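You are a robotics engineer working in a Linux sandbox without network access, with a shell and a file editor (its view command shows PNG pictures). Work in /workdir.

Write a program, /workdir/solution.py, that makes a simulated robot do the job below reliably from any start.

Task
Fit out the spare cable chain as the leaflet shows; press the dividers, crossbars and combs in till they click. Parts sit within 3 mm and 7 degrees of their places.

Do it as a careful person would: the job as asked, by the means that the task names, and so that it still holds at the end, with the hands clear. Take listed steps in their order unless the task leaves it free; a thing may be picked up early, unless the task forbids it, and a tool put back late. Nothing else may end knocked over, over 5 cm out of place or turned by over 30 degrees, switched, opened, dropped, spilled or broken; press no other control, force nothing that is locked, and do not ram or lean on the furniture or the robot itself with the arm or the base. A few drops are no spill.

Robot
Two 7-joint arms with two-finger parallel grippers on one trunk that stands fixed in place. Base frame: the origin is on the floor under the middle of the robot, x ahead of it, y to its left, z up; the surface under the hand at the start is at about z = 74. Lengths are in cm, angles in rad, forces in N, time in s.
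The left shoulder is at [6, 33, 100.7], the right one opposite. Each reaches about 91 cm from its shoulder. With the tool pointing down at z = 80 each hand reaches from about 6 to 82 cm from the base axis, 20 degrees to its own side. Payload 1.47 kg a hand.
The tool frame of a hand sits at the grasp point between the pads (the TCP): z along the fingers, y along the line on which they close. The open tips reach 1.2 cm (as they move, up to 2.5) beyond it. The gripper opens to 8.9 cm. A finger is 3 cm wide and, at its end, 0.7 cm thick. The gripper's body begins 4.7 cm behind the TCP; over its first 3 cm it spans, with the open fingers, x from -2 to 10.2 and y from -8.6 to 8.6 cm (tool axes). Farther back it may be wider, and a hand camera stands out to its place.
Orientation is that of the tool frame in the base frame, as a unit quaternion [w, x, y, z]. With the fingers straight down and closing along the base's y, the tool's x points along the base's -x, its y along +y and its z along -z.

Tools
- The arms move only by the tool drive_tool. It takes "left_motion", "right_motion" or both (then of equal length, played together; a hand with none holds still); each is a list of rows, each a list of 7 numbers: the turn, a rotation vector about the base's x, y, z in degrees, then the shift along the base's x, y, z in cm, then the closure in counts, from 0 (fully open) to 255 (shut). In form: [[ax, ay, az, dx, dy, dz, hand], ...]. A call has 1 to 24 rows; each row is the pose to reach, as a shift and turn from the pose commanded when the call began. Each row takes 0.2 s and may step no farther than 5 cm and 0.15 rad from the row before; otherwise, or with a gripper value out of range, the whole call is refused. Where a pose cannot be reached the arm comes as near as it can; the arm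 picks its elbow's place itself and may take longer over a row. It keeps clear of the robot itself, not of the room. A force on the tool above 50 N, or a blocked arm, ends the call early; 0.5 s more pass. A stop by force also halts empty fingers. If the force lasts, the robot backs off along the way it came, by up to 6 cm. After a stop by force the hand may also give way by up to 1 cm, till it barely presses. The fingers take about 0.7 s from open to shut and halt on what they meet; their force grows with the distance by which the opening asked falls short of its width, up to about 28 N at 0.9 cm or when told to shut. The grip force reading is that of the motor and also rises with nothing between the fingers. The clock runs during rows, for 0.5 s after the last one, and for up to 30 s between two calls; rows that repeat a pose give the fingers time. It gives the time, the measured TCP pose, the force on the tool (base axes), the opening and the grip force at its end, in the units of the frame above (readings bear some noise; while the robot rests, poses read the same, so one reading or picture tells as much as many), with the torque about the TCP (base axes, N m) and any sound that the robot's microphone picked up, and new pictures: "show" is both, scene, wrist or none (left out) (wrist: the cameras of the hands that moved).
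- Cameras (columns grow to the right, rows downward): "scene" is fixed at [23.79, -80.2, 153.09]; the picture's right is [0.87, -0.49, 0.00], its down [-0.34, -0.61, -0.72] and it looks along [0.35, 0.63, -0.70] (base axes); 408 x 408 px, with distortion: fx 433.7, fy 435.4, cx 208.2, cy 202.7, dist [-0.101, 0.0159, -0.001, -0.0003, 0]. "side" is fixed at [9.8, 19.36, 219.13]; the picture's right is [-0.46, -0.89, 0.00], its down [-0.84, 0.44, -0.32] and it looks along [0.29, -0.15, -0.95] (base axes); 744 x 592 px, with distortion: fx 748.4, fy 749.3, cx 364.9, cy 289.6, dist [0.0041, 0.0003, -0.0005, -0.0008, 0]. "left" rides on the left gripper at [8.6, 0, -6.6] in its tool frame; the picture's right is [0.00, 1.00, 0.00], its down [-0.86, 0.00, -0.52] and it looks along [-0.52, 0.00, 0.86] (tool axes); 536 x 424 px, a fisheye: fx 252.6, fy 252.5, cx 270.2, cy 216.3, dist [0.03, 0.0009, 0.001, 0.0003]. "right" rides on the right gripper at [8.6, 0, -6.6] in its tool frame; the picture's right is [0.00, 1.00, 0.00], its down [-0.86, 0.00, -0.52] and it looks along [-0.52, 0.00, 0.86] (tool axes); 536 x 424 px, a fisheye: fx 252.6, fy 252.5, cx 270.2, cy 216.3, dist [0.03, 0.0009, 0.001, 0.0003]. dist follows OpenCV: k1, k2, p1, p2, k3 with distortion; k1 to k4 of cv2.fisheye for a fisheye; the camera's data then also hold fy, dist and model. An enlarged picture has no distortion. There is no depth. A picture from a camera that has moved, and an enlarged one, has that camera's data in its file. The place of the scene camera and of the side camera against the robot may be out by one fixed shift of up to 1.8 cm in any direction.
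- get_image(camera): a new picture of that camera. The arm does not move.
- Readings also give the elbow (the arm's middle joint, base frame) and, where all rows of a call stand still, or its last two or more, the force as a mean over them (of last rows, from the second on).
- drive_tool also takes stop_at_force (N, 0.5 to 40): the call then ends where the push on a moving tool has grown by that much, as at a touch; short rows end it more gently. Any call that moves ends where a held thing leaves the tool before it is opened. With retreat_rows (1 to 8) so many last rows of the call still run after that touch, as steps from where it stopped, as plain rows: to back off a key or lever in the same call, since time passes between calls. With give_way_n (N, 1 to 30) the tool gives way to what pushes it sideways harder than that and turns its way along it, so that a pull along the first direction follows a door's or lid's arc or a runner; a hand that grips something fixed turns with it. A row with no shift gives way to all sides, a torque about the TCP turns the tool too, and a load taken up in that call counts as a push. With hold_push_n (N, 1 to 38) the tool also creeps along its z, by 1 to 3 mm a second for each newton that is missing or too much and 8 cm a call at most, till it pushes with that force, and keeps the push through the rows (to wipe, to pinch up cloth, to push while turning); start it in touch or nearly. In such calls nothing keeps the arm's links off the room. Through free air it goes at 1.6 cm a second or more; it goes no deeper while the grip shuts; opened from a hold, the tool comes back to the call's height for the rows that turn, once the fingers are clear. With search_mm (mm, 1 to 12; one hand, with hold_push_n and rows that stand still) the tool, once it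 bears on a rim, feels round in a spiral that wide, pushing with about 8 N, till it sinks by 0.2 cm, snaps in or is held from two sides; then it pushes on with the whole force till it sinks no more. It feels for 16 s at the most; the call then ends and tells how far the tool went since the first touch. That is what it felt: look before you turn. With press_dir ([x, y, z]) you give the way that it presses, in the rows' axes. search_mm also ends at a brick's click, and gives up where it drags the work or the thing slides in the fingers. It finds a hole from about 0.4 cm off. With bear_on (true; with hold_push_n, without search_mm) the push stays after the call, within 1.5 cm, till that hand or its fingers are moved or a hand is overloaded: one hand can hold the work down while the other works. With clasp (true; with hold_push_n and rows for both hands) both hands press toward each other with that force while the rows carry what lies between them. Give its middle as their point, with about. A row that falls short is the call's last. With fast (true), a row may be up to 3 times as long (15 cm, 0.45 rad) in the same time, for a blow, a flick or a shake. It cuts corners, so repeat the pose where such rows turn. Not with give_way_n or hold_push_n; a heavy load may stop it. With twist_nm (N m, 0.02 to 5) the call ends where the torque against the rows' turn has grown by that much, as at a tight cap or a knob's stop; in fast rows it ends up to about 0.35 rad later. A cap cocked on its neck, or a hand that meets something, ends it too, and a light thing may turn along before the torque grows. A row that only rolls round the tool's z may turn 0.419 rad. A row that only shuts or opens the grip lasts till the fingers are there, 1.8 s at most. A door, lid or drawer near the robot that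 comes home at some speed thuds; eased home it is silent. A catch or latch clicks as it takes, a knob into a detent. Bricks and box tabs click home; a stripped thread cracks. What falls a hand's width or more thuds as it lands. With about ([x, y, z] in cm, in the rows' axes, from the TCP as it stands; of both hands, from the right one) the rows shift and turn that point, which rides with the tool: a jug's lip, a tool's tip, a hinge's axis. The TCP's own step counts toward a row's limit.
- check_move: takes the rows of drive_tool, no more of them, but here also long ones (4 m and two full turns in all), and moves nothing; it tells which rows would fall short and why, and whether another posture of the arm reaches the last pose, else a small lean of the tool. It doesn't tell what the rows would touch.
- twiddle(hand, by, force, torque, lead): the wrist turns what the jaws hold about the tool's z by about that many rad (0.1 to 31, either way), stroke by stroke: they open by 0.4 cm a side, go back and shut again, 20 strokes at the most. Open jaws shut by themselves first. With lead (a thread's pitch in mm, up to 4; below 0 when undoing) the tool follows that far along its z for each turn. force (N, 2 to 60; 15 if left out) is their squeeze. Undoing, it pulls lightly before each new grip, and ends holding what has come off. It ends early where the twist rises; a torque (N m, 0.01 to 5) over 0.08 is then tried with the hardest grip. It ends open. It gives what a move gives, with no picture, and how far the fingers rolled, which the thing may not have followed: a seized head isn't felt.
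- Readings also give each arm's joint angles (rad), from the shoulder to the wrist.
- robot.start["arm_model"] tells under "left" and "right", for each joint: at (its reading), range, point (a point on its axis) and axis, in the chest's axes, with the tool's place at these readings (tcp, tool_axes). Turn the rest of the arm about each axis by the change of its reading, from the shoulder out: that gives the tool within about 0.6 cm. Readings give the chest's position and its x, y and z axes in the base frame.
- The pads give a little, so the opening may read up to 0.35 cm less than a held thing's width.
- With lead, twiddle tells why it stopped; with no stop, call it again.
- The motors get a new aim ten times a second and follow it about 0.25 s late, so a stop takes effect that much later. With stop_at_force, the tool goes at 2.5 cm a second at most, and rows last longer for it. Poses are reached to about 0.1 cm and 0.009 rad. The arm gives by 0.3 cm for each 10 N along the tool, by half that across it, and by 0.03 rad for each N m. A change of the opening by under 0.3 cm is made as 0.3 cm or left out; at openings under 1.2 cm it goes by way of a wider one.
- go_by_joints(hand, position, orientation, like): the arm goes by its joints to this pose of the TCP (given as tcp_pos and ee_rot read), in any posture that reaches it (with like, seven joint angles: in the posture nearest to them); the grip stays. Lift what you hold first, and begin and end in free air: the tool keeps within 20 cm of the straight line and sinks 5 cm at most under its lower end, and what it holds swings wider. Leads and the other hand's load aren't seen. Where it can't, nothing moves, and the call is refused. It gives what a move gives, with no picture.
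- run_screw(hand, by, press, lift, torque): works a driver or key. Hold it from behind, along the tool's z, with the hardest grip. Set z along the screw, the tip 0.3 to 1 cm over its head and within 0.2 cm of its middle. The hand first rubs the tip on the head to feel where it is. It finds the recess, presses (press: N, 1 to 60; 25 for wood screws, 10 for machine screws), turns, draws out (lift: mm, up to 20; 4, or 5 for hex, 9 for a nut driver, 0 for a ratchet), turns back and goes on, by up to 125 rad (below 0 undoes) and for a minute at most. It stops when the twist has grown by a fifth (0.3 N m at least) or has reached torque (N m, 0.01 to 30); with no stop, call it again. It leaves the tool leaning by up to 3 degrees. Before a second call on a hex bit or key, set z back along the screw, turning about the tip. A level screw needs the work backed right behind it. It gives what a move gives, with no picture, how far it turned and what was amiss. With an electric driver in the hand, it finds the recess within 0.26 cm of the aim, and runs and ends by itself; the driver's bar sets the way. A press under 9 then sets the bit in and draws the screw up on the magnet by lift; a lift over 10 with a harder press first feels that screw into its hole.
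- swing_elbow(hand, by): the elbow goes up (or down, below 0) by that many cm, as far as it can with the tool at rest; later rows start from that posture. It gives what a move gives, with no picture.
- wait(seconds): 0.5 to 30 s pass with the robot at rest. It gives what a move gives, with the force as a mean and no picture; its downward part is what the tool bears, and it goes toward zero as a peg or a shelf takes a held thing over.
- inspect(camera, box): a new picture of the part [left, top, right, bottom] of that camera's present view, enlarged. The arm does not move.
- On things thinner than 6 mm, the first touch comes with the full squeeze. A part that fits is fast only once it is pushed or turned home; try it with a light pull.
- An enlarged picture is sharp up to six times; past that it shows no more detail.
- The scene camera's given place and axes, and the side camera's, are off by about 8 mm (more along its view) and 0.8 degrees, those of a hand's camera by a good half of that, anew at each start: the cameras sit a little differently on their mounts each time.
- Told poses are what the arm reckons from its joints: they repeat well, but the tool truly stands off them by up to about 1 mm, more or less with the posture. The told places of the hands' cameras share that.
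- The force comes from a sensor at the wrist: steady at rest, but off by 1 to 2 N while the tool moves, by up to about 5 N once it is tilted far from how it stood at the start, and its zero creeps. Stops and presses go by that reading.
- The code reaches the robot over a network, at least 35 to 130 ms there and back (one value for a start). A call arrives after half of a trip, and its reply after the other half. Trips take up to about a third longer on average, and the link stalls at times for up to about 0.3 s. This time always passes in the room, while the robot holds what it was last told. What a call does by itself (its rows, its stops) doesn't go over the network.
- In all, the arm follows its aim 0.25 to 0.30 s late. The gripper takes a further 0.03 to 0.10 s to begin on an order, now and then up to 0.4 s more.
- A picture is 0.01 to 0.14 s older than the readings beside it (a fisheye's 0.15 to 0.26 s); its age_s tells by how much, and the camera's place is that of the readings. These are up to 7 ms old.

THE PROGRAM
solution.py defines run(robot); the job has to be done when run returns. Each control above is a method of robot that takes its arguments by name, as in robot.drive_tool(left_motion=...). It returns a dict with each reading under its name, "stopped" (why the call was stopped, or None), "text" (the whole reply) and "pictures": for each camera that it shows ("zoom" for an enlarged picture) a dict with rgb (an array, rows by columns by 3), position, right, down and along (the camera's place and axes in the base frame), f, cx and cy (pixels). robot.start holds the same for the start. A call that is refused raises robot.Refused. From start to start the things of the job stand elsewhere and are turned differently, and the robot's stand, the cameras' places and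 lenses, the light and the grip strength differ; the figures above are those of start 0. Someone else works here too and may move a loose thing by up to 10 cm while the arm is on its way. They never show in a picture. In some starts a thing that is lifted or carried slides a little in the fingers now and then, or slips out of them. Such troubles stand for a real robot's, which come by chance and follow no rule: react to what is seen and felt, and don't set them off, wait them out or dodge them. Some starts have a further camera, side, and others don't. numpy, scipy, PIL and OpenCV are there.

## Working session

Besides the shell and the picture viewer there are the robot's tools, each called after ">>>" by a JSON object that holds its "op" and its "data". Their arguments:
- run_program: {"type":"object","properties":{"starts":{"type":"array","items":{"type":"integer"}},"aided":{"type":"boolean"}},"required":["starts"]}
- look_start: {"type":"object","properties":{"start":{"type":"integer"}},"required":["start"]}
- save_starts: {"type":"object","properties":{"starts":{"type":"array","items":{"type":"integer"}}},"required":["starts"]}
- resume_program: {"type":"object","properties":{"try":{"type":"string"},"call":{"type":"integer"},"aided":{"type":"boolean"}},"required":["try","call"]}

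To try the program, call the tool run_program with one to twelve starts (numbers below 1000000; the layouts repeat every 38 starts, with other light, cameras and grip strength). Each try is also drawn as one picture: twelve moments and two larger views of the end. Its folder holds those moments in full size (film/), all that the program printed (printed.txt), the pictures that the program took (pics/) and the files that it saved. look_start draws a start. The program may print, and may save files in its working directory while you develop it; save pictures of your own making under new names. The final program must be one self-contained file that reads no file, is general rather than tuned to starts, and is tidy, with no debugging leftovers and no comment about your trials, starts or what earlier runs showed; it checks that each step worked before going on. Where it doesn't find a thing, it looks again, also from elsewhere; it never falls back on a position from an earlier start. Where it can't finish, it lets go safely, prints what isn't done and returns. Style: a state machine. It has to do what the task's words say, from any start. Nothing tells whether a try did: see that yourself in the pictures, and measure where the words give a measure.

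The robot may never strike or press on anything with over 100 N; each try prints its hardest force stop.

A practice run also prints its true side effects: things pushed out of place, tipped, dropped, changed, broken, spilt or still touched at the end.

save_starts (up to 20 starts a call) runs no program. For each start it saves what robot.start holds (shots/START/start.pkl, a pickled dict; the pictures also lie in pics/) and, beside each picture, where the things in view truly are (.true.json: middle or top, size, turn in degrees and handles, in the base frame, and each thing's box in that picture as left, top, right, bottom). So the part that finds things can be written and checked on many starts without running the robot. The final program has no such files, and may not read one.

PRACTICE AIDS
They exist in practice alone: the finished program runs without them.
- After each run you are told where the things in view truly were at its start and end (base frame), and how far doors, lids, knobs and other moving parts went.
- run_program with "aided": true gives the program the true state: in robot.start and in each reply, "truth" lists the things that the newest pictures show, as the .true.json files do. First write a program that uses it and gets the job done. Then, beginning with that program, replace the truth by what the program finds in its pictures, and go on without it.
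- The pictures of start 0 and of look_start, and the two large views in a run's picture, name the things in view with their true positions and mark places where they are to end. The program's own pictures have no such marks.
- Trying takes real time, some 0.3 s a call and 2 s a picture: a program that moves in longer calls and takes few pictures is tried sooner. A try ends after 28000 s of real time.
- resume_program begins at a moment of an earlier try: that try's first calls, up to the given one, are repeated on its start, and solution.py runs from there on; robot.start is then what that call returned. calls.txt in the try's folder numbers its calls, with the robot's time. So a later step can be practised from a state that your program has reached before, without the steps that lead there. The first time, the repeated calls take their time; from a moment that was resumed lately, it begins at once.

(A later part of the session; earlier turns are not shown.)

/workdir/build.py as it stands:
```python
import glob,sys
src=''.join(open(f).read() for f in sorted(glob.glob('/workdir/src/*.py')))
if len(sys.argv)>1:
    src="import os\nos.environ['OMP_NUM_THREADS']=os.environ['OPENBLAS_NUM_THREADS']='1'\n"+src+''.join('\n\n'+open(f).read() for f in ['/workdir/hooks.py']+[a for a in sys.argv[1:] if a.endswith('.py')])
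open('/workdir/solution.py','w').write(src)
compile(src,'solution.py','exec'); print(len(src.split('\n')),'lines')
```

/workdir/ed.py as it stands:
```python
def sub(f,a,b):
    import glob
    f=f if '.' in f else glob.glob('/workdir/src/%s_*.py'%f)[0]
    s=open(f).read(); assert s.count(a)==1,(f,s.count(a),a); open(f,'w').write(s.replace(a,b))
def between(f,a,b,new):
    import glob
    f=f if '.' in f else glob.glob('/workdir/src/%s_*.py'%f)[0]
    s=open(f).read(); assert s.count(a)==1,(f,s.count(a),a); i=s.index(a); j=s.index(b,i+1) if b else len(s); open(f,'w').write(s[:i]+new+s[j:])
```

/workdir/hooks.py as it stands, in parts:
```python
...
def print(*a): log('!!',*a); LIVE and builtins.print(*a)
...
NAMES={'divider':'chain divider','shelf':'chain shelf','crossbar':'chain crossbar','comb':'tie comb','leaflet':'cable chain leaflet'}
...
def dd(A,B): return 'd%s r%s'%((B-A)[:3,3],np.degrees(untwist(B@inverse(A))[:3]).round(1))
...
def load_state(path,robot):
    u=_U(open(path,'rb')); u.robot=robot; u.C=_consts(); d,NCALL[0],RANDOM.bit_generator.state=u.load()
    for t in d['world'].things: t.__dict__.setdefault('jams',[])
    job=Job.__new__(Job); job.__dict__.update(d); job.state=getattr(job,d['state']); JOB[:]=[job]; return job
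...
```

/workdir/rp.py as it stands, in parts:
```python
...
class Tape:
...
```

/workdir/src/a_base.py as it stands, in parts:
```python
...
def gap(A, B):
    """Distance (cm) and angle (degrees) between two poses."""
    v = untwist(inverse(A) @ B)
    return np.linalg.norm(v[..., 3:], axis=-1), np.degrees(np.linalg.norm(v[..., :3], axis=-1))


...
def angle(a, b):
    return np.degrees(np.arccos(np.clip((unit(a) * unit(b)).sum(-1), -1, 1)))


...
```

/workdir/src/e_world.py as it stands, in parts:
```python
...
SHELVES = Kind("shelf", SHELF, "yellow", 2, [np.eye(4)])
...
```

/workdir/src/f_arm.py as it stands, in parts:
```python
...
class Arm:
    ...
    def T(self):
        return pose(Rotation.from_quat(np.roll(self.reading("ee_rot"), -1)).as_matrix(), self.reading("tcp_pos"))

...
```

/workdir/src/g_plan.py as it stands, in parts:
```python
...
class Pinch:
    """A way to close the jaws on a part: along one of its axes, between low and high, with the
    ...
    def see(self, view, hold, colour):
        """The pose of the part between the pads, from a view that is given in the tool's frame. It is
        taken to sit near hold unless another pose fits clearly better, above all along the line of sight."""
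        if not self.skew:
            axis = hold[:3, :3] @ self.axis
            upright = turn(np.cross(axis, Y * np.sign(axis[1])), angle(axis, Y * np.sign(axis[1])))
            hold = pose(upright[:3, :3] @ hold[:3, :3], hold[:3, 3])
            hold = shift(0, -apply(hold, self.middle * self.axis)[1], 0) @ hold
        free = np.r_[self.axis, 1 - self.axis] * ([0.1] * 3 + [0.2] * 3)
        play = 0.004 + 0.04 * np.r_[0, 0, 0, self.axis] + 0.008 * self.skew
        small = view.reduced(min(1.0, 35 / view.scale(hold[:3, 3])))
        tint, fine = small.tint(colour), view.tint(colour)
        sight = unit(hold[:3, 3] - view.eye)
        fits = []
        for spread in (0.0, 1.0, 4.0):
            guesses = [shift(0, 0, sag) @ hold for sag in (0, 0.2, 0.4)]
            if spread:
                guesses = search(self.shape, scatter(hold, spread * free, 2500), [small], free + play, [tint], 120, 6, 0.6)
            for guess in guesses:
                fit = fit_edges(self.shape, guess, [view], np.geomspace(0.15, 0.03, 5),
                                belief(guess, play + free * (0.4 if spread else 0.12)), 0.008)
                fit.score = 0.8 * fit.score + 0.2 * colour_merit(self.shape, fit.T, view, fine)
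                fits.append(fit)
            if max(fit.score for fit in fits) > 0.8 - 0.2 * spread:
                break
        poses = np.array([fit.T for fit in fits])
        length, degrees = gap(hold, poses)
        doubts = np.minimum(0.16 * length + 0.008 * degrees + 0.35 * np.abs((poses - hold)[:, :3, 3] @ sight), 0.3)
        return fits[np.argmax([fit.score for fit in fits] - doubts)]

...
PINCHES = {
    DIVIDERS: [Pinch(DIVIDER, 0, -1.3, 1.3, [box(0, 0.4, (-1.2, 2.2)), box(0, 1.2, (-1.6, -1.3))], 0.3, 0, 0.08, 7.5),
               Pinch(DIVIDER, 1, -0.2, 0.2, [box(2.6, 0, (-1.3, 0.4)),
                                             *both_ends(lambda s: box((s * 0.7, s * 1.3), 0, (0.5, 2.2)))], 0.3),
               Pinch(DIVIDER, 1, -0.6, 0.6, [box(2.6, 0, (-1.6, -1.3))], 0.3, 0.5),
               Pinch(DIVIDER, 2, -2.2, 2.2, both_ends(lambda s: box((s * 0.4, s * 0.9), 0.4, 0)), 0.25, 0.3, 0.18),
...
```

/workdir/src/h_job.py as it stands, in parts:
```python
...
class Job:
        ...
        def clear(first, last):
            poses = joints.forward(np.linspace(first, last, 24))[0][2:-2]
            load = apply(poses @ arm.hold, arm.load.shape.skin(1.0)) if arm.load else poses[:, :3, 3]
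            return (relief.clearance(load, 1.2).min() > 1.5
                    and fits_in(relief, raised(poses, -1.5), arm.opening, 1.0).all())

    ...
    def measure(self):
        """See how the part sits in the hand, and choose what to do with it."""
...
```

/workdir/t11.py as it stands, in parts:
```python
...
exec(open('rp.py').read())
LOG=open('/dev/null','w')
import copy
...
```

View /workdir/v/a.png

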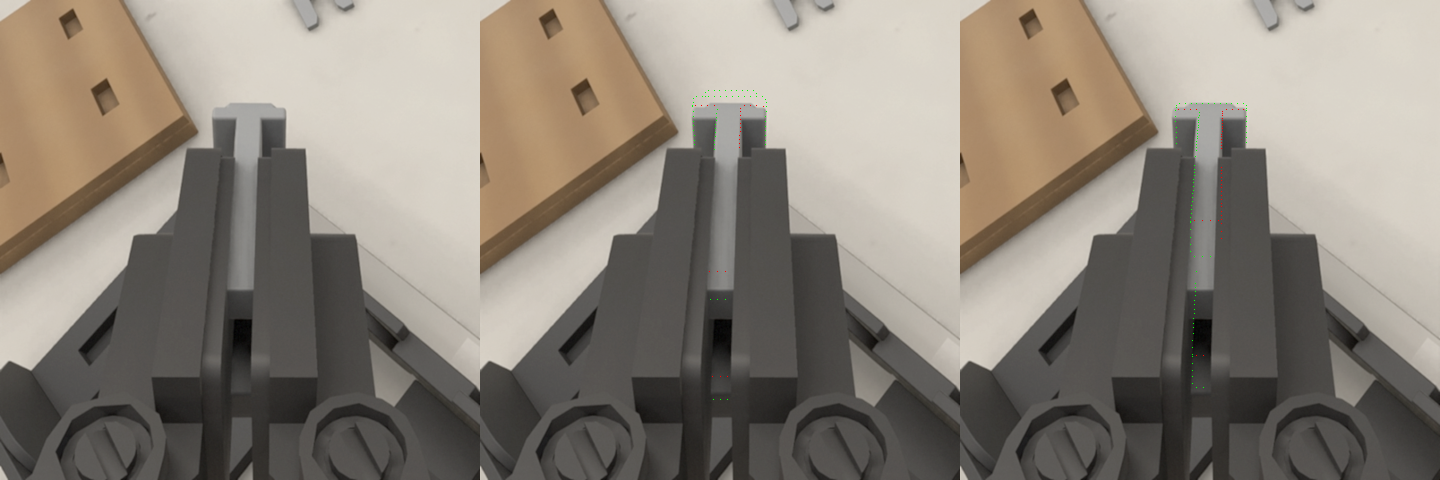

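```bash
cd /workdir && cat > t12.py <<'E'
# regression of in-hand looks: all measure states
exec(open('rp.py').read())
LOG=open('/dev/null','w')
TP={}; _tape=tape
def tape(r):
    if r not in TP: TP.clear(); TP[r]=_tape(r)
    return TP[r]
_s=Pinch.see; G=[]
def see(self,view,hold,c):
    r=_s(self,view,hold,c); G[:]=[view,r,hold]; return r
Pinch.see=see
rows=[]
for f in sorted(glob.glob(sys.argv[1]+'/st/*_measure.pkl')):
    r=f.split('/')[1].replace('start',''); n=int(os.path.basename(f)[:4])
    job=load_state(f,None)
    if job.thing.kind.name not in sys.argv[2]: continue
    job=load_state(f,Tape(r,n,9999))
    try: job.arm.measure()
    except BaseException as e: builtins.print(r,n,e); continue
    view,fit,h0=G; T=job.arm.T@fit.T
    tr=[u for u in job.link.readings['truth'] if u['name']==NAMES[job.thing.kind.name]]
    u=min(tr,key=lambda u:np.linalg.norm(np.array(u['centre'])-T[:3,3])); e=np.linalg.norm(np.array(u['centre'])-T[:3,3])
    dt=abs(angle(T[:3,2],Z)-u['tilt']); dt=min(dt,abs(180-angle(T[:3,2],Z)-u['tilt'])) if job.thing.kind is SHELVES else dt
    rows.append((e,dt,fit.score))
    if e>.33 or dt>3.5 or gap(h0,fit.T)[1]>5 or fit.score<.62: builtins.print(r,n,job.thing.kind.name,PINCHES[job.thing.kind].index(job.arm.pinch),'score %.2f err %.2f dt %.0f'%(fit.score,e,dt),dd(h0,fit.T),flush=True)
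R=np.array(rows); builtins.print(len(R),np.percentile(R,[50,90,98],axis=0).T)
E
timeout 280 python t12.py 'runs/02[56]_*' divider > o1.txt 2>&1; python - <<'E'
from ed import *
sub('g','for sag in (0, 0.2, 0.4)]','for sag in (0, 0.2, 0.4, -0.2, -0.4)]')
E
timeout 280 python t12.py 'runs/02[56]_*' divider > o2.txt 2>&1; cat o1.txt o2.txt
```

```text
025_20 317 divider 0 score 0.71 err 0.67 dt 0 d[-0.49 -0.01  0.29] r[ 0.3 -0.4  0.2]
025_20 375 divider 0 score 0.78 err 0.12 dt 0 d[-0.09 -0.01 -0.1 ] r[ 0.4 -6.6  0. ]
025_24 197 divider 1 score 0.62 err 0.08 dt 1 d[-0.    0.01 -0.  ] r[ 0.  -0.5  0. ]
025_34 314 divider 4 score 0.73 err 13.35 dt 92 d[-1.22 -0.07 -0.26] r[-7.7 41.3  5.2]
025_36 283 divider 1 score 0.59 err 0.12 dt 0 d[ 0. -0.  0.] r[-0.  0. -0.]
026_1 397 divider 1 score 0.60 err 0.30 dt 12 d[0.04 0.03 0.03] r[  0.6 -13.    0.1]
026_1 476 divider 0 score 0.80 err 0.11 dt 1 d[ 0.    0.09 -0.22] r[0.2 9.4 1.2]
026_15 90 divider 0 score 0.64 err 0.10 dt 5 d[ 0.11  0.01 -0.05] r[-0.5  4.3 -0.1]
026_15 208 divider 1 score 0.62 err 0.11 dt 1 d[0.09 0.01 0.2 ] r[ 0.3 -2.3 -0. ]
026_15 329 divider 1 score 0.56 err 0.06 dt 0 d[-0.01 -0.01 -0.01] r[-0.  -0.1 -0. ]
026_21 359 divider 3 score 0.56 err 0.32 dt 0 d[-0.   -0.03 -0.01] r[-0.2 -0.   0.1]
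026_22 136 divider 1 score 0.58 err 0.16 dt 0 d[-0.  0. -0.] r[-0. -0. -0.]
026_22 258 divider 1 score 0.57 err 0.07 dt 0 d[ 0.  0. -0.] r[-0.   0.3 -0. ]
026_31 111 divider 1 score 0.82 err 0.07 dt 5 d[ 0.06 -0.01  0.11] r[-0.  -5.   0.1]
026_31 172 divider 1 score 0.54 err 0.12 dt 0 d[ 0.  0. -0.] r[0. 0. 0.]
026_31 290 divider 1 score 0.71 err 0.12 dt 4 d[ 0.13 -0.01  0.08] r[-0.5 -4.2 -0.1]
026_33 209 divider 1 score 0.55 err 0.27 dt 0 d[-0. -0. -0.] r[-0. -0. -0.]
167 [[0.09 0.17 0.3 ]
 [0.35 1.65 4.34]
 [0.76 0.84 0.9 ]]
025_20 317 divider 0 score 0.71 err 0.67 dt 0 d[-0.49 -0.01  0.29] r[ 0.3 -0.4  0.2]
025_20 375 divider 0 score 0.78 err 0.12 dt 0 d[-0.09 -0.01 -0.1 ] r[ 0.4 -6.6  0. ]
025_24 197 divider 1 score 0.62 err 0.08 dt 1 d[-0.    0.01 -0.  ] r[ 0.  -0.5  0. ]
025_34 314 divider 4 score 0.73 err 13.35 dt 92 d[-1.22 -0.07 -0.26] r[-7.7 41.3  5.2]
025_36 283 divider 1 score 0.59 err 0.12 dt 0 d[ 0. -0.  0.] r[-0.  0. -0.]
026_1 397 divider 1 score 0.60 err 0.07 dt 0 d[ 0.  -0.  -0.2] r[-0. -0.  0.]
026_1 476 divider 0 score 0.80 err 0.11 dt 1 d[ 0.    0.09 -0.22] r[0.2 9.4 1.2]
026_15 90 divider 0 score 0.64 err 0.10 dt 5 d[ 0.11  0.01 -0.05] r[-0.5  4.3 -0.1]
026_15 208 divider 1 score 0.62 err 0.11 dt 1 d[0.09 0.01 0.2 ] r[ 0.3 -2.3 -0. ]
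026_15 329 divider 1 score 0.56 err 0.06 dt 0 d[-0.01 -0.01 -0.01] r[-0.  -0.1 -0. ]
026_21 359 divider 3 score 0.56 err 0.32 dt 0 d[-0.   -0.03 -0.01] r[-0.2 -0.   0.1]
026_22 258 divider 1 score 0.57 err 0.07 dt 0 d[ 0.  0. -0.] r[-0.   0.3 -0. ]
026_31 111 divider 1 score 0.82 err 0.07 dt 5 d[ 0.06 -0.01  0.11] r[-0.  -5.   0.1]
026_31 172 divider 1 score 0.54 err 0.12 dt 0 d[ 0.  0. -0.] r[0. 0. 0.]
026_31 290 divider 1 score 0.71 err 0.12 dt 4 d[ 0.13 -0.01  0.08] r[-0.5 -4.2 -0.1]
167 [[0.09 0.17 0.3 ]
 [0.35 1.53 3.73]
 [0.76 0.84 0.9 ]]
```

```bash
cd /workdir && python - <<'E'
from ed import *
sub('g','for sag in (0, 0.2, 0.4, -0.2, -0.4)]','for sag in np.linspace(-0.4, 0.4, 9)]')
E
(timeout 500 python t12.py 'runs/02[56]_*' divider > o2.txt 2>&1 & timeout 500 python t12.py 'runs/02[56]_*' shelf,comb,crossbar > o1.txt 2>&1; wait); cat o2.txt o1.txt
```

```text
025_20 375 divider 0 score 0.78 err 0.12 dt 0 d[-0.09 -0.01 -0.1 ] r[ 0.4 -6.6  0. ]
025_24 197 divider 1 score 0.62 err 0.08 dt 1 d[-0.    0.01 -0.  ] r[ 0.  -0.5  0. ]
025_34 314 divider 4 score 0.73 err 13.35 dt 92 d[-1.22 -0.07 -0.26] r[-7.7 41.3  5.2]
026_1 397 divider 1 score 0.60 err 0.07 dt 0 d[ 0.  -0.  -0.2] r[-0. -0.  0.]
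026_1 476 divider 0 score 0.80 err 0.11 dt 1 d[ 0.    0.09 -0.22] r[0.2 9.4 1.2]
026_15 329 divider 1 score 0.61 err 0.13 dt 0 d[ 0.   -0.01 -0.1 ] r[ 0. -0. -0.]
026_21 359 divider 3 score 0.56 err 0.32 dt 0 d[-0.   -0.03 -0.01] r[-0.2 -0.   0.1]
026_22 258 divider 1 score 0.57 err 0.07 dt 0 d[ 0.  0. -0.] r[-0.   0.3 -0. ]
026_31 172 divider 1 score 0.57 err 0.07 dt 0 d[-0.   0.  -0.1] r[ 0. -0. -0.]
025_24 510 crossbar 0 score 0.80 err 0.24 dt 6 d[-0.01  0.01 -0.  ] r[ 0.1 -0.   0. ]
025_24 593 crossbar 0 score 0.83 err 0.33 dt 3 d[-0.01 -0.05  0.  ] r[ 0.3 -0.   0.1]
025_36 640 crossbar 0 score 0.70 err 0.93 dt 3 d[-0.    0.03  0.  ] r[ 0.3 -0.   0. ]
026_21 704 crossbar 0 score 0.76 err 0.70 dt 179 d[-0.42  0.04 -0.62] r[-0.7  0.3  0.1]
026_21 721 crossbar 0 score 0.83 err 0.81 dt 0 d[-0.01 -0.01  0.1 ] r[-0.1 -0.  -0.1]
```

```bash
cd /workdir && python build.py dev
```

```text
2467 lines
```

>>> {"op": "run_program", "data": {"starts": [3,6,11,14,16,17,23,26,27,28,30,32], "aided": true}}

```text
start 3: the program ran to its end; ended at 1049 s after 797 calls; force stops 0; side effects: none; picture: runs/028_start3/film.png
truly, at the start (base frame, cm): chain shelf middle [66.8, -19.2, 76.1], turned -90.0 degrees; chain shelf middle [66.8, -25.8, 76.1], turned -90.0 degrees; chain divider middle [65.3, -34.5, 74.4], turned 151.0 degrees; chain divider middle [55.0, -38.3, 74.4], turned 121.0 degrees; chain divider middle [73.6, -9.0, 74.4], turned -68.0 degrees; chain divider middle [43.3, -17.4, 74.4], turned -5.0 degrees; chain crossbar middle [47.3, 48.5, 74.7], turned 7.0 degrees; chain crossbar middle [69.5, 34.7, 74.7], turned -166.0 degrees; chain crossbar middle [52.6, 43.3, 74.7], turned 179.0 degrees; chain crossbar middle [83.8, 31.8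, 74.7], turned 3.0 degrees; chain crossbar middle [82.6, 42.0, 74.7], turned -103.0 degrees; tie comb middle [34.2, 26.7, 74.6], turned 147.0 degrees; tie comb middle [56.5, 5.3, 75.8], turned -4.0 degrees; divider holder middle [60.0, -22.5, 74.9], turned -90.0 degrees; comb holder middle [71.0, 10.0, 74.8], turned -90.0 degrees
truly, at the end (base frame, cm): chain shelf middle [56.6, 16.2, 77.4], turned 90.0 degrees; chain shelf middle [56.6, 3.8, 77.4], turned -90.0 degrees; chain divider middle [54.7, 3.8, 76.8], turned 90.0 degrees; chain divider middle [58.3, 16.2, 76.8], turned 90.0 degrees; chain divider middle [58.3, 3.8, 76.8], turned 90.0 degrees; chain divider middle [54.7, 16.2, 76.8], turned 91.0 degrees; chain crossbar middle [56.5, 22.4, 79.1], turned -90.0 degrees; chain crossbar middle [56.5, 10.0, 79.1], turned -90.0 degrees; chain crossbar middle [56.5, 3.8, 79.1], turned 90.0 degrees; chain crossbar middle [56.5, 16.2, 79.1], turned 90.0 degrees; chain crossbar middle [56.5, -2.4, 79.1], turned -90.0 degrees; tie comb middle [56.5, 28.7, 76.5], turned -90.0 degrees; tie comb middle [56.5, -8.7, 76.5], turned -90.0 degrees; divider holder middle [60.0, -22.5, 74.9], turned -90.0 degrees

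start 6: the program ran to its end; ended at 969 s after 797 calls; force stops 0; side effects: none; picture: runs/028_start6/film.png
truly, at the start (base frame, cm): chain shelf middle [66.8, -29.2, 76.1], turned -90.0 degrees; chain shelf middle [66.8, -35.8, 76.1], turned -90.0 degrees; chain divider middle [78.1, -32.2, 74.4], turned -32.0 degrees; chain divider middle [35.8, -34.7, 74.4], turned -140.0 degrees; chain divider middle [45.1, -12.9, 74.4], turned -3.0 degrees; chain divider middle [65.5, -19.3, 74.4], turned 3.0 degrees; chain crossbar middle [53.6, 28.4, 74.7], turned 23.0 degrees; chain crossbar middle [40.6, 18.0, 74.7], turned -103.0 degrees; chain crossbar middle [72.2, 21.8, 74.7], turned 17.0 degrees; chain crossbar middle [63.6, 32.7, 74.7], turned -162.0 degrees; chain crossbar middle [29.4, 29.2, 74.7], turned 2.0 degrees; tie comb middle [40.2, 1.7, 74.6], turned 1.0 degrees; tie comb middle [52.3, -23.0, 74.6], turned -63.0 degrees; divider holder middle [60.0, -32.5, 74.9], turned -90.0 degrees; comb holder middle [71.0, 0.0, 74.8], turned -90.0 degrees
truly, at the end (base frame, cm): chain shelf middle [56.5, 6.2, 77.4], turned 90.0 degrees; chain shelf middle [56.4, -6.2, 77.4], turned 90.0 degrees; chain divider middle [58.3, -6.2, 76.8], turned -90.0 degrees; chain divider middle [54.7, 6.2, 76.8], turned -90.0 degrees; chain divider middle [58.3, 6.2, 76.8], turned -90.0 degrees; chain divider middle [54.7, -6.2, 76.8], turned -90.0 degrees; chain crossbar middle [56.5, 6.2, 79.1], turned 90.0 degrees; chain crossbar middle [56.5, 12.4, 79.1], turned -90.0 degrees; chain crossbar middle [56.5, -6.2, 79.1], turned 90.0 degrees; chain crossbar middle [56.5, 0.0, 79.1], turned -90.0 degrees; chain crossbar middle [56.5, -12.4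, 79.1], turned -90.0 degrees; tie comb middle [56.5, 18.7, 76.5], turned -90.0 degrees; tie comb middle [56.5, -18.7, 76.5], turned 90.0 degrees; divider holder middle [60.0, -32.5, 74.9], turned -90.0 degrees

start 11: the program ran to its end; ended at 974 s after 788 calls; force stops 0; side effects: none; picture: runs/028_start11/film.png
truly, at the start (base frame, cm): chain shelf middle [64.0, -19.1, 76.1], turned -91.0 degrees; chain shelf middle [63.9, -25.7, 76.1], turned -91.0 degrees; chain divider middle [41.4, -4.9, 74.4], turned -110.0 degrees; chain divider middle [79.4, -7.1, 74.4], turned 177.0 degrees; chain divider middle [72.6, -2.9, 74.4], turned 155.0 degrees; chain divider middle [69.2, -24.8, 74.9], turned -69.0 degrees; chain crossbar middle [49.7, 41.4, 74.7], turned 86.0 degrees; chain crossbar middle [72.3, 32.7, 74.7], turned 97.0 degrees; chain crossbar middle [50.9, 47.0, 74.7], turned 86.0 degrees; chain crossbar middle [70.6, 49.1, 74.7], turned -91.0 degrees; chain crossbar middle [67.6, 41.1, 74.7], turned 110.0 degrees; tie comb middle [75.1, 57.0, 74.6], turned -50.0 degrees; tie comb middle [39.6, 16.5, 74.6], turned -26.0 degrees; divider holder middle [57.1, -22.3, 74.9], turned -91.0 degrees; comb holder middle [71.0, 15.0, 74.8], turned -90.0 degrees
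truly, at the end (base frame, cm): chain shelf middle [56.5, 21.2, 77.4], turned -90.0 degrees; chain shelf middle [56.5, 8.8, 77.4], turned 90.0 degrees; chain divider middle [58.3, 21.2, 76.8], turned 90.0 degrees; chain divider middle [54.7, 21.2, 76.8], turned -90.0 degrees; chain divider middle [58.3, 8.8, 76.8], turned -90.0 degrees; chain divider middle [54.7, 8.8, 76.8], turned 90.0 degrees; chain crossbar middle [56.5, 2.6, 79.1], turned 90.0 degrees; chain crossbar middle [56.5, 21.2, 79.1], turned 90.0 degrees; chain crossbar middle [56.5, 8.8, 79.1], turned 90.0 degrees; chain crossbar middle [56.5, 27.4, 79.1], turned -90.0 degrees; chain crossbar middle [56.5, 15.0, 79.1], turned 90.0 degrees; tie comb middle [56.5, -3.7, 76.5], turned 90.0 degrees; tie comb middle [56.5, 33.7, 76.5], turned -90.0 degrees; divider holder middle [57.1, -22.3, 74.9], turned -91.0 degrees

start 14: the program ran to its end; ended at 1071 s after 894 calls; force stops 0; side effects: none; picture: runs/028_start14/film.png
truly, at the start (base frame, cm): chain shelf middle [70.2, -20.5, 76.1], turned -104.0 degrees; chain shelf middle [68.6, -26.9, 76.1], turned -104.0 degrees; chain divider middle [65.6, 5.4, 74.6], turned -172.0 degrees; chain divider middle [32.4, -6.2, 74.4], turned -122.0 degrees; chain divider middle [38.9, -22.1, 74.4], turned 65.0 degrees; chain divider middle [43.0, 1.6, 74.4], turned -31.0 degrees; chain crossbar middle [38.4, 36.2, 74.7], turned 18.0 degrees; chain crossbar middle [54.7, 46.2, 74.7], turned -22.0 degrees; chain crossbar middle [40.3, 47.4, 74.7], turned -84.0 degrees; chain crossbar middle [65.8, 27.0, 74.7], turned 0.0 degrees; chain crossbar middle [70.6, 58.1, 74.7], turned -142.0 degrees; tie comb middle [69.8, 40.4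, 74.6], turned 53.0 degrees; tie comb middle [57.6, 33.9, 75.8], turned -40.0 degrees; divider holder middle [62.8, -22.1, 74.9], turned -104.0 degrees; comb holder middle [71.0, 15.0, 74.8], turned -90.0 degrees
truly, at the end (base frame, cm): chain shelf middle [56.6, 8.8, 77.4], turned -90.0 degrees; chain shelf middle [56.5, 21.2, 77.4], turned -90.0 degrees; chain divider middle [54.7, 8.8, 76.8], turned -90.0 degrees; chain divider middle [54.7, 21.2, 76.8], turned 90.0 degrees; chain divider middle [58.3, 8.8, 76.8], turned -90.0 degrees; chain divider middle [58.3, 21.2, 76.8], turned -90.0 degrees; chain crossbar middle [56.5, 2.6, 79.1], turned 90.0 degrees; chain crossbar middle [56.5, 8.8, 79.1], turned -90.0 degrees; chain crossbar middle [56.5, 27.4, 79.1], turned -90.0 degrees; chain crossbar middle [56.5, 21.2, 79.1], turned -90.0 degrees; chain crossbar middle [56.5, 15.0, 79.1], turned -90.0 degrees; tie comb middle [56.5, -3.7, 76.5], turned -90.0 degrees; tie comb middle [56.5, 33.7, 76.5], turned -90.0 degrees; divider holder middle [62.8, -22.1, 74.9], turned -104.0 degrees
pick: the left arm was stopped: stopped in row 1 (left hand): the held thing left the tool; the commanded pose is now the measured one

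start 16: the program ran to its end; ended at 948 s after 770 calls; force stops 0; side effects: none; picture: runs/028_start16/film.png
truly, at the start (base frame, cm): chain shelf middle [66.8, -14.2, 76.1], turned -90.0 degrees; chain shelf middle [66.8, -20.8, 76.1], turned -90.0 degrees; chain divider middle [56.3, 15.8, 75.6], turned 148.0 degrees; chain divider middle [72.7, -30.6, 74.4], turned -30.0 degrees; chain divider middle [76.1, -4.4, 74.4], turned 148.0 degrees; chain divider middle [69.4, -9.5, 75.0], turned 72.0 degrees; chain crossbar middle [37.7, 50.4, 74.7], turned -40.0 degrees; chain crossbar middle [55.8, 46.8, 74.7], turned -148.0 degrees; chain crossbar middle [34.7, 22.7, 74.7], turned 144.0 degrees; chain crossbar middle [43.2, 18.9, 74.7], turned 1.0 degrees; chain crossbar middle [69.1, 48.7, 74.7], turned 56.0 degrees; tie comb middle [69.2, 33.1, 74.6], turned -54.0 degrees; tie comb middle [79.7, -19.8, 74.6], turned -148.0 degrees
truly, at the end (base frame, cm): chain shelf middle [56.6, 21.2, 77.4], turned 90.0 degrees; chain shelf middle [56.6, 8.8, 77.4], turned 90.0 degrees; chain divider middle [58.3, 21.2, 76.8], turned 90.0 degrees; chain divider middle [58.3, 8.8, 76.8], turned -90.0 degrees; chain divider middle [54.7, 21.2, 76.8], turned -90.0 degrees; chain divider middle [54.7, 8.8, 76.8], turned 90.0 degrees; chain crossbar middle [56.5, 8.8, 79.1], turned -90.0 degrees; chain crossbar middle [56.5, 21.2, 79.1], turned -90.0 degrees; chain crossbar middle [56.5, 2.6, 79.1], turned 90.0 degrees; chain crossbar middle [56.5, 15.0, 79.1], turned 90.0 degrees; chain crossbar middle [56.5, 27.4, 79.1], turned 90.0 degrees; tie comb middle [56.5, -3.7, 76.5], turned 90.0 degrees; tie comb middle [56.5, 33.7, 76.5], turned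 90.0 degrees; divider holder middle [60.0, -17.5, 74.9], turned -90.0 degrees

start 17: the program ran to its end; ended at 1132 s after 874 calls; force stops 0; side effects: none; picture: runs/028_start17/film.png
truly, at the start (base frame, cm): chain shelf middle [69.6, -18.6, 76.1], turned -94.0 degrees; chain shelf middle [69.2, -25.2, 76.1], turned -94.0 degrees; chain divider middle [47.1, 13.7, 74.4], turned -31.0 degrees; chain divider middle [47.3, 5.5, 74.4], turned -45.0 degrees; chain divider middle [47.8, -6.9, 74.4], turned 15.0 degrees; chain divider middle [70.7, -3.4, 74.6], turned 47.0 degrees; chain crossbar middle [45.6, 39.3, 74.7], turned -91.0 degrees; chain crossbar middle [58.5, 51.9, 74.7], turned 177.0 degrees; chain crossbar middle [49.2, 48.2, 74.7], turned -147.0 degrees; chain crossbar middle [77.8, 47.9, 74.7], turned -93.0 degrees; chain crossbar middle [77.7, 35.3, 74.7], turned 63.0 degrees; tie comb middle [51.8, 30.9, 74.8], turned -173.0 degrees; tie comb middle [83.5, 38.8, 74.6], turned -78.0 degrees; divider holder middle [62.6, -21.5, 74.9], turned -94.0 degrees
truly, at the end (base frame, cm): chain shelf middle [61.5, 21.2, 77.4], turned 90.0 degrees; chain shelf middle [61.5, 8.8, 77.4], turned -90.0 degrees; chain divider middle [63.3, 8.8, 76.8], turned 90.0 degrees; chain divider middle [63.3, 21.2, 76.8], turned 90.0 degrees; chain divider middle [59.7, 21.2, 76.8], turned 90.0 degrees; chain divider middle [59.7, 8.8, 76.8], turned -90.0 degrees; chain crossbar middle [61.5, 2.6, 79.1], turned -90.0 degrees; chain crossbar middle [61.5, 8.8, 79.1], turned 90.0 degrees; chain crossbar middle [61.5, 27.4, 79.1], turned -90.0 degrees; chain crossbar middle [61.5, 15.0, 79.1], turned -90.0 degrees; chain crossbar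 middle [61.5, 21.2, 79.1], turned 90.0 degrees; tie comb middle [61.5, 33.7, 76.5], turned -90.0 degrees; tie comb middle [61.5, -3.7, 76.5], turned 90.0 degrees; divider holder middle [62.6, -21.5, 74.9], turned -94.0 degrees
push: the crossbar does not lie as it did

start 23: the program ran to its end; ended at 1439 s after 1072 calls; force stops 0; side effects: none; picture: runs/028_start23/film.png
truly, at the start (base frame, cm): chain shelf middle [66.8, -24.2, 76.1], turned -90.0 degrees; chain shelf middle [66.8, -30.8, 76.1], turned -90.0 degrees; chain divider middle [41.1, -0.6, 74.4], turned 16.0 degrees; chain divider middle [71.8, -41.6, 74.4], turned 99.0 degrees; chain divider middle [56.2, 0.7, 75.4], turned 82.0 degrees; chain divider middle [76.0, -7.4, 74.4], turned -65.0 degrees; chain crossbar middle [35.1, 22.4, 74.7], turned 74.0 degrees; chain crossbar middle [65.9, 33.1, 74.7], turned -108.0 degrees; chain crossbar middle [54.1, 45.6, 74.7], turned -49.0 degrees; chain crossbar middle [65.2, 19.8, 74.7], turned -4.0 degrees; chain crossbar middle [39.2, 40.6, 74.7], turned 12.0 degrees; tie comb middle [72.7, -14.3, 74.6], turned 62.0 degrees; tie comb middle [67.6, 20.7, 75.6], turned -4.0 degrees; divider holder middle [60.0, -27.5, 74.9], turned -90.0 degrees; comb holder middle [71.0, 5.0, 74.8], turned -90.0 degrees
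truly, at the end (base frame, cm): chain shelf middle [56.5, 11.2, 77.4], turned 90.0 degrees; chain shelf middle [56.5, -1.2, 77.4], turned -90.0 degrees; chain divider middle [54.7, 11.2, 76.8], turned 90.0 degrees; chain divider middle [58.3, -1.2, 76.8], turned 90.0 degrees; chain divider middle [58.3, 11.2, 76.8], turned -90.0 degrees; chain divider middle [54.7, -1.2, 76.8], turned -90.0 degrees; chain crossbar middle [56.5, -7.4, 79.1], turned 90.0 degrees; chain crossbar middle [56.5, -1.2, 79.1], turned -90.0 degrees; chain crossbar middle [56.5, 17.4, 79.1], turned -90.0 degrees; chain crossbar middle [56.5, 11.2, 79.1], turned -90.0 degrees; chain crossbar middle [56.5, 5.0, 79.1], turned -90.0 degrees; tie comb middle [56.5, -13.7, 76.5], turned 90.0 degrees; tie comb middle [56.5, 23.7, 76.5], turned -90.0 degrees; divider holder middle [60.0, -27.5, 74.9], turned -90.0 degrees
pick: the fingers met something on their way to the divider

start 26: the program ran to its end; ended at 1060 s after 849 calls; force stops 0; side effects: none; picture: runs/028_start26/film.png
truly, at the start (base frame, cm): chain shelf middle [74.6, -23.0, 76.1], turned -92.0 degrees; chain shelf middle [74.4, -29.6, 76.1], turned -92.0 degrees; chain divider middle [48.7, -5.0, 74.4], turned 81.0 degrees; chain divider middle [40.0, -14.1, 74.4], turned 80.0 degrees; chain divider middle [79.6, -14.8, 74.4], turned 55.0 degrees; chain divider middle [39.8, 1.5, 74.4], turned -21.0 degrees; chain crossbar middle [45.4, 46.0, 74.7], turned -103.0 degrees; chain crossbar middle [45.4, 18.8, 74.7], turned 51.0 degrees; chain crossbar middle [65.8, 37.0, 74.7], turned 16.0 degrees; chain crossbar middle [63.2, 53.3, 74.7], turned -86.0 degrees; chain crossbar middle [79.1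, 48.7, 74.7], turned 173.0 degrees; tie comb middle [72.9, 42.0, 74.6], turned -177.0 degrees; tie comb middle [79.2, 30.1, 74.6], turned 151.0 degrees; divider holder middle [67.7, -26.1, 74.9], turned -92.0 degrees
truly, at the end (base frame, cm): chain shelf middle [61.5, 16.2, 77.4], turned 90.0 degrees; chain shelf middle [61.5, 3.8, 77.4], turned 90.0 degrees; chain divider middle [63.3, 3.8, 76.8], turned -90.0 degrees; chain divider middle [59.7, 3.8, 76.8], turned 90.0 degrees; chain divider middle [63.3, 16.2, 76.8], turned -90.0 degrees; chain divider middle [59.7, 16.2, 76.8], turned 90.0 degrees; chain crossbar middle [61.5, 22.4, 79.1], turned -90.0 degrees; chain crossbar middle [61.5, -2.4, 79.1], turned 90.0 degrees; chain crossbar middle [61.5, 16.2, 79.1], turned 90.0 degrees; chain crossbar middle [61.5, 10.0, 79.1], turned -90.0 degrees; chain crossbar middle [61.5, 3.8, 79.1], turned 90.0 degrees; tie comb middle [61.5, -8.7, 76.5], turned 90.0 degrees; tie comb middle [61.5, 28.7, 76.5], turned 90.0 degrees; divider holder middle [67.7, -26.1, 74.9], turned -92.0 degrees
pick: the right arm was stopped: stopped in row 3 (right hand): the held thing left the tool; the commanded pose is now the measured one

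start 27: the program ran to its end; ended at 1034 s after 817 calls; force stops 0; side effects: none; picture: runs/028_start27/film.png
truly, at the start (base frame, cm): chain shelf middle [71.8, -34.2, 76.1], turned -90.0 degrees; chain shelf middle [71.8, -40.8, 76.1], turned -90.0 degrees; chain divider middle [56.9, -28.0, 75.5], turned 45.0 degrees; chain divider middle [50.2, -23.4, 74.4], turned 56.0 degrees; chain divider middle [73.6, -21.8, 74.4], turned -111.0 degrees; chain divider middle [58.2, -50.4, 74.4], turned 112.0 degrees; chain crossbar middle [55.0, 30.8, 74.7], turned 7.0 degrees; chain crossbar middle [70.0, 20.1, 74.7], turned -115.0 degrees; chain crossbar middle [36.7, 22.1, 74.7], turned -22.0 degrees; chain crossbar middle [45.2, 17.3, 74.7], turned 174.0 degrees; chain crossbar middle [73.3, 35.4, 74.7], turned -173.0 degrees; tie comb middle [45.0, -0.3, 74.6], turned -119.0 degrees; tie comb middle [62.3, -1.1, 75.8], turned -17.0 degrees; divider holder middle [65.0, -37.5, 74.9], turned -90.0 degrees; comb holder middle [76.0, -5.0, 74.8], turned -90.0 degrees
truly, at the end (base frame, cm): chain shelf middle [61.4, 1.2, 77.4], turned -90.0 degrees; chain shelf middle [61.4, -11.2, 77.4], turned 90.0 degrees; chain divider middle [59.7, -11.2, 76.8], turned 90.0 degrees; chain divider middle [59.7, 1.2, 76.8], turned -90.0 degrees; chain divider middle [63.3, -11.2, 76.8], turned 90.0 degrees; chain divider middle [63.3, 1.2, 76.8], turned 90.0 degrees; chain crossbar middle [61.5, 1.2, 79.1], turned 90.0 degrees; chain crossbar middle [61.5, 7.4, 79.1], turned -90.0 degrees; chain crossbar middle [61.5, -17.4, 79.1], turned -90.0 degrees; chain crossbar middle [61.5, -5.0, 79.1], turned 90.0 degrees; chain crossbar middle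 [61.5, -11.2, 79.1], turned 90.0 degrees; tie comb middle [61.5, -23.7, 76.5], turned 90.0 degrees; tie comb middle [61.5, 13.7, 76.5], turned -90.0 degrees; divider holder middle [65.0, -37.5, 74.9], turned -90.0 degrees

start 28: the program ran to its end; ended at 1097 s after 846 calls; force stops 0; side effects: none; picture: runs/028_start28/film.png
truly, at the start (base frame, cm): chain shelf middle [67.4, -32.3, 76.1], turned -82.0 degrees; chain shelf middle [68.4, -38.9, 76.1], turned -82.0 degrees; chain divider middle [49.1, -3.2, 74.8], turned 176.0 degrees; chain divider middle [31.0, -6.5, 74.4], turned 178.0 degrees; chain divider middle [69.6, -21.0, 74.4], turned 73.0 degrees; chain divider middle [64.0, -3.3, 74.8], turned -179.0 degrees; chain crossbar middle [32.2, 18.2, 74.7], turned 173.0 degrees; chain crossbar middle [31.8, 1.0, 74.7], turned -50.0 degrees; chain crossbar middle [60.2, 30.2, 74.7], turned -109.0 degrees; chain crossbar middle [32.2, 30.3, 74.7], turned -80.0 degrees; chain crossbar middle [72.2, 43.5, 74.7], turned 147.0 degrees; tie comb middle [75.4, 22.4, 74.6], turned 156.0 degrees; tie comb middle [56.3, -7.8, 75.8], turned -141.0 degrees
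truly, at the end (base frame, cm): chain shelf middle [56.5, -6.2, 77.4], turned -90.0 degrees; chain shelf middle [56.5, 6.2, 77.4], turned 90.0 degrees; chain divider middle [54.7, -6.2, 76.8], turned 90.0 degrees; chain divider middle [54.7, 6.2, 76.8], turned -90.0 degrees; chain divider middle [58.3, 6.2, 76.8], turned 90.0 degrees; chain divider middle [58.3, -6.2, 76.8], turned 90.0 degrees; chain crossbar middle [56.5, 0.0, 79.1], turned 90.0 degrees; chain crossbar middle [56.5, -12.4, 79.1], turned -90.0 degrees; chain crossbar middle [56.5, -6.2, 79.1], turned -90.0 degrees; chain crossbar middle [56.5, 6.2, 79.1], turned -90.0 degrees; chain crossbar middle [56.5, 12.4, 79.1], turned 90.0 degrees; tie comb middle [56.5, -18.7, 76.5], turned -90.0 degrees; tie comb middle [56.5, 18.7, 76.5], turned -90.0 degrees; divider holder middle [61.2, -36.5, 74.9], turned -82.0 degrees
pick: the right arm fell 1.1 cm and 0 degrees short
pick: the right arm fell 1.5 cm and 0 degrees short

start 30: the program ran to its end; ended at 1083 s after 807 calls; force stops 0; side effects: none; picture: runs/028_start30/film.png
truly, at the start (base frame, cm): chain shelf middle [66.8, -24.2, 76.1], turned -90.0 degrees; chain shelf middle [66.8, -30.8, 76.1], turned -90.0 degrees; chain divider middle [30.1, -12.6, 74.4], turned 150.0 degrees; chain divider middle [75.7, -20.2, 74.4], turned 75.0 degrees; chain divider middle [65.9, -40.6, 74.4], turned -152.0 degrees; chain divider middle [34.9, -10.5, 74.4], turned 0.0 degrees; chain crossbar middle [39.6, 0.3, 74.7], turned -105.0 degrees; chain crossbar middle [80.4, 26.5, 74.7], turned -66.0 degrees; chain crossbar middle [35.2, 33.9, 74.7], turned 128.0 degrees; chain crossbar middle [65.2, 40.8, 74.7], turned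 -107.0 degrees; chain crossbar middle [79.1, 35.9, 74.7], turned 67.0 degrees; tie comb middle [40.1, 24.3, 74.6], turned -81.0 degrees; tie comb middle [56.1, 19.5, 75.8], turned 36.0 degrees; divider holder middle [60.0, -27.5, 74.9], turned -90.0 degrees; comb holder middle [71.0, 5.0, 74.8], turned -90.0 degrees
truly, at the end (base frame, cm): chain shelf middle [56.6, 11.2, 77.4], turned 90.0 degrees; chain shelf middle [56.4, -1.2, 77.4], turned -90.0 degrees; chain divider middle [58.3, -1.2, 76.8], turned -90.0 degrees; chain divider middle [54.7, -1.2, 76.8], turned -90.0 degrees; chain divider middle [58.3, 11.2, 76.8], turned -90.0 degrees; chain divider middle [54.7, 11.2, 76.8], turned 90.0 degrees; chain crossbar middle [56.5, -7.4, 79.1], turned -90.0 degrees; chain crossbar middle [56.5, 11.2, 79.1], turned -90.0 degrees; chain crossbar middle [56.5, 5.0, 79.1], turned 90.0 degrees; chain crossbar middle [56.5, 17.4, 79.1], turned -90.0 degrees; chain crossbar middle [56.5, -1.2, 79.1], turned 90.0 degrees; tie comb middle [56.5, 23.7, 76.5], turned 89.0 degrees; tie comb middle [56.5, -13.7, 76.5], turned -90.0 degrees; divider holder middle [60.0, -27.5, 74.9], turned -90.0 degrees

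start 32: the program ran to its end; ended at 1076 s after 887 calls; force stops 0; side effects: none; picture: runs/028_start32/film.png
truly, at the start (base frame, cm): chain shelf middle [73.9, -33.6, 76.1], turned -101.0 degrees; chain shelf middle [72.7, -40.1, 76.1], turned -101.0 degrees; chain divider middle [45.5, -29.0, 74.4], turned 170.0 degrees; chain divider middle [74.5, -20.8, 74.4], turned 176.0 degrees; chain divider middle [29.7, -7.2, 74.4], turned -72.0 degrees; chain divider middle [59.0, -19.2, 75.6], turned 76.0 degrees; chain crossbar middle [61.4, 27.3, 74.7], turned -138.0 degrees; chain crossbar middle [84.1, 30.5, 74.7], turned -63.0 degrees; chain crossbar middle [45.8, 22.8, 74.7], turned -43.0 degrees; chain crossbar middle [80.4, 40.5, 74.7], turned -61.0 degrees; chain crossbar middle [49.0, 38.7, 74.7], turned 144.0 degrees; tie comb middle [38.9, 4.3, 74.6], turned -29.0 degrees; tie comb middle [70.3, 24.4, 74.6], turned -9.0 degrees; comb holder middle [71.0, 0.0, 74.8], turned -90.0 degrees; divider holder middle [66.6, -35.5, 74.9], turned -101.0 degrees
truly, at the end (base frame, cm): chain shelf middle [56.6, 6.2, 77.4], turned -90.0 degrees; chain shelf middle [56.5, -6.2, 77.4], turned 90.0 degrees; chain divider middle [54.7, 6.2, 76.8], turned 90.0 degrees; chain divider middle [58.3, -6.2, 76.8], turned 90.0 degrees; chain divider middle [58.3, 6.2, 76.8], turned -90.0 degrees; chain divider middle [54.7, -6.2, 76.8], turned -90.0 degrees; chain crossbar middle [56.5, 6.2, 79.1], turned -90.0 degrees; chain crossbar middle [56.5, -6.2, 79.1], turned -90.0 degrees; chain crossbar middle [56.5, 0.0, 79.1], turned -90.0 degrees; chain crossbar middle [56.5, -12.4, 79.1], turned -90.0 degrees; chain crossbar middle [56.5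, 12.4, 79.1], turned 90.0 degrees; tie comb middle [56.5, 18.7, 76.5], turned -90.0 degrees; tie comb middle [56.5, -18.7, 76.5], turned -91.0 degrees; divider holder middle [66.6, -35.5, 74.9], turned -101.0 degrees
hand_over: the right arm was stopped: stopped (right hand): the held thing left the tool; the commanded pose is now the measured one
pick: the comb is caught or has slipped
```

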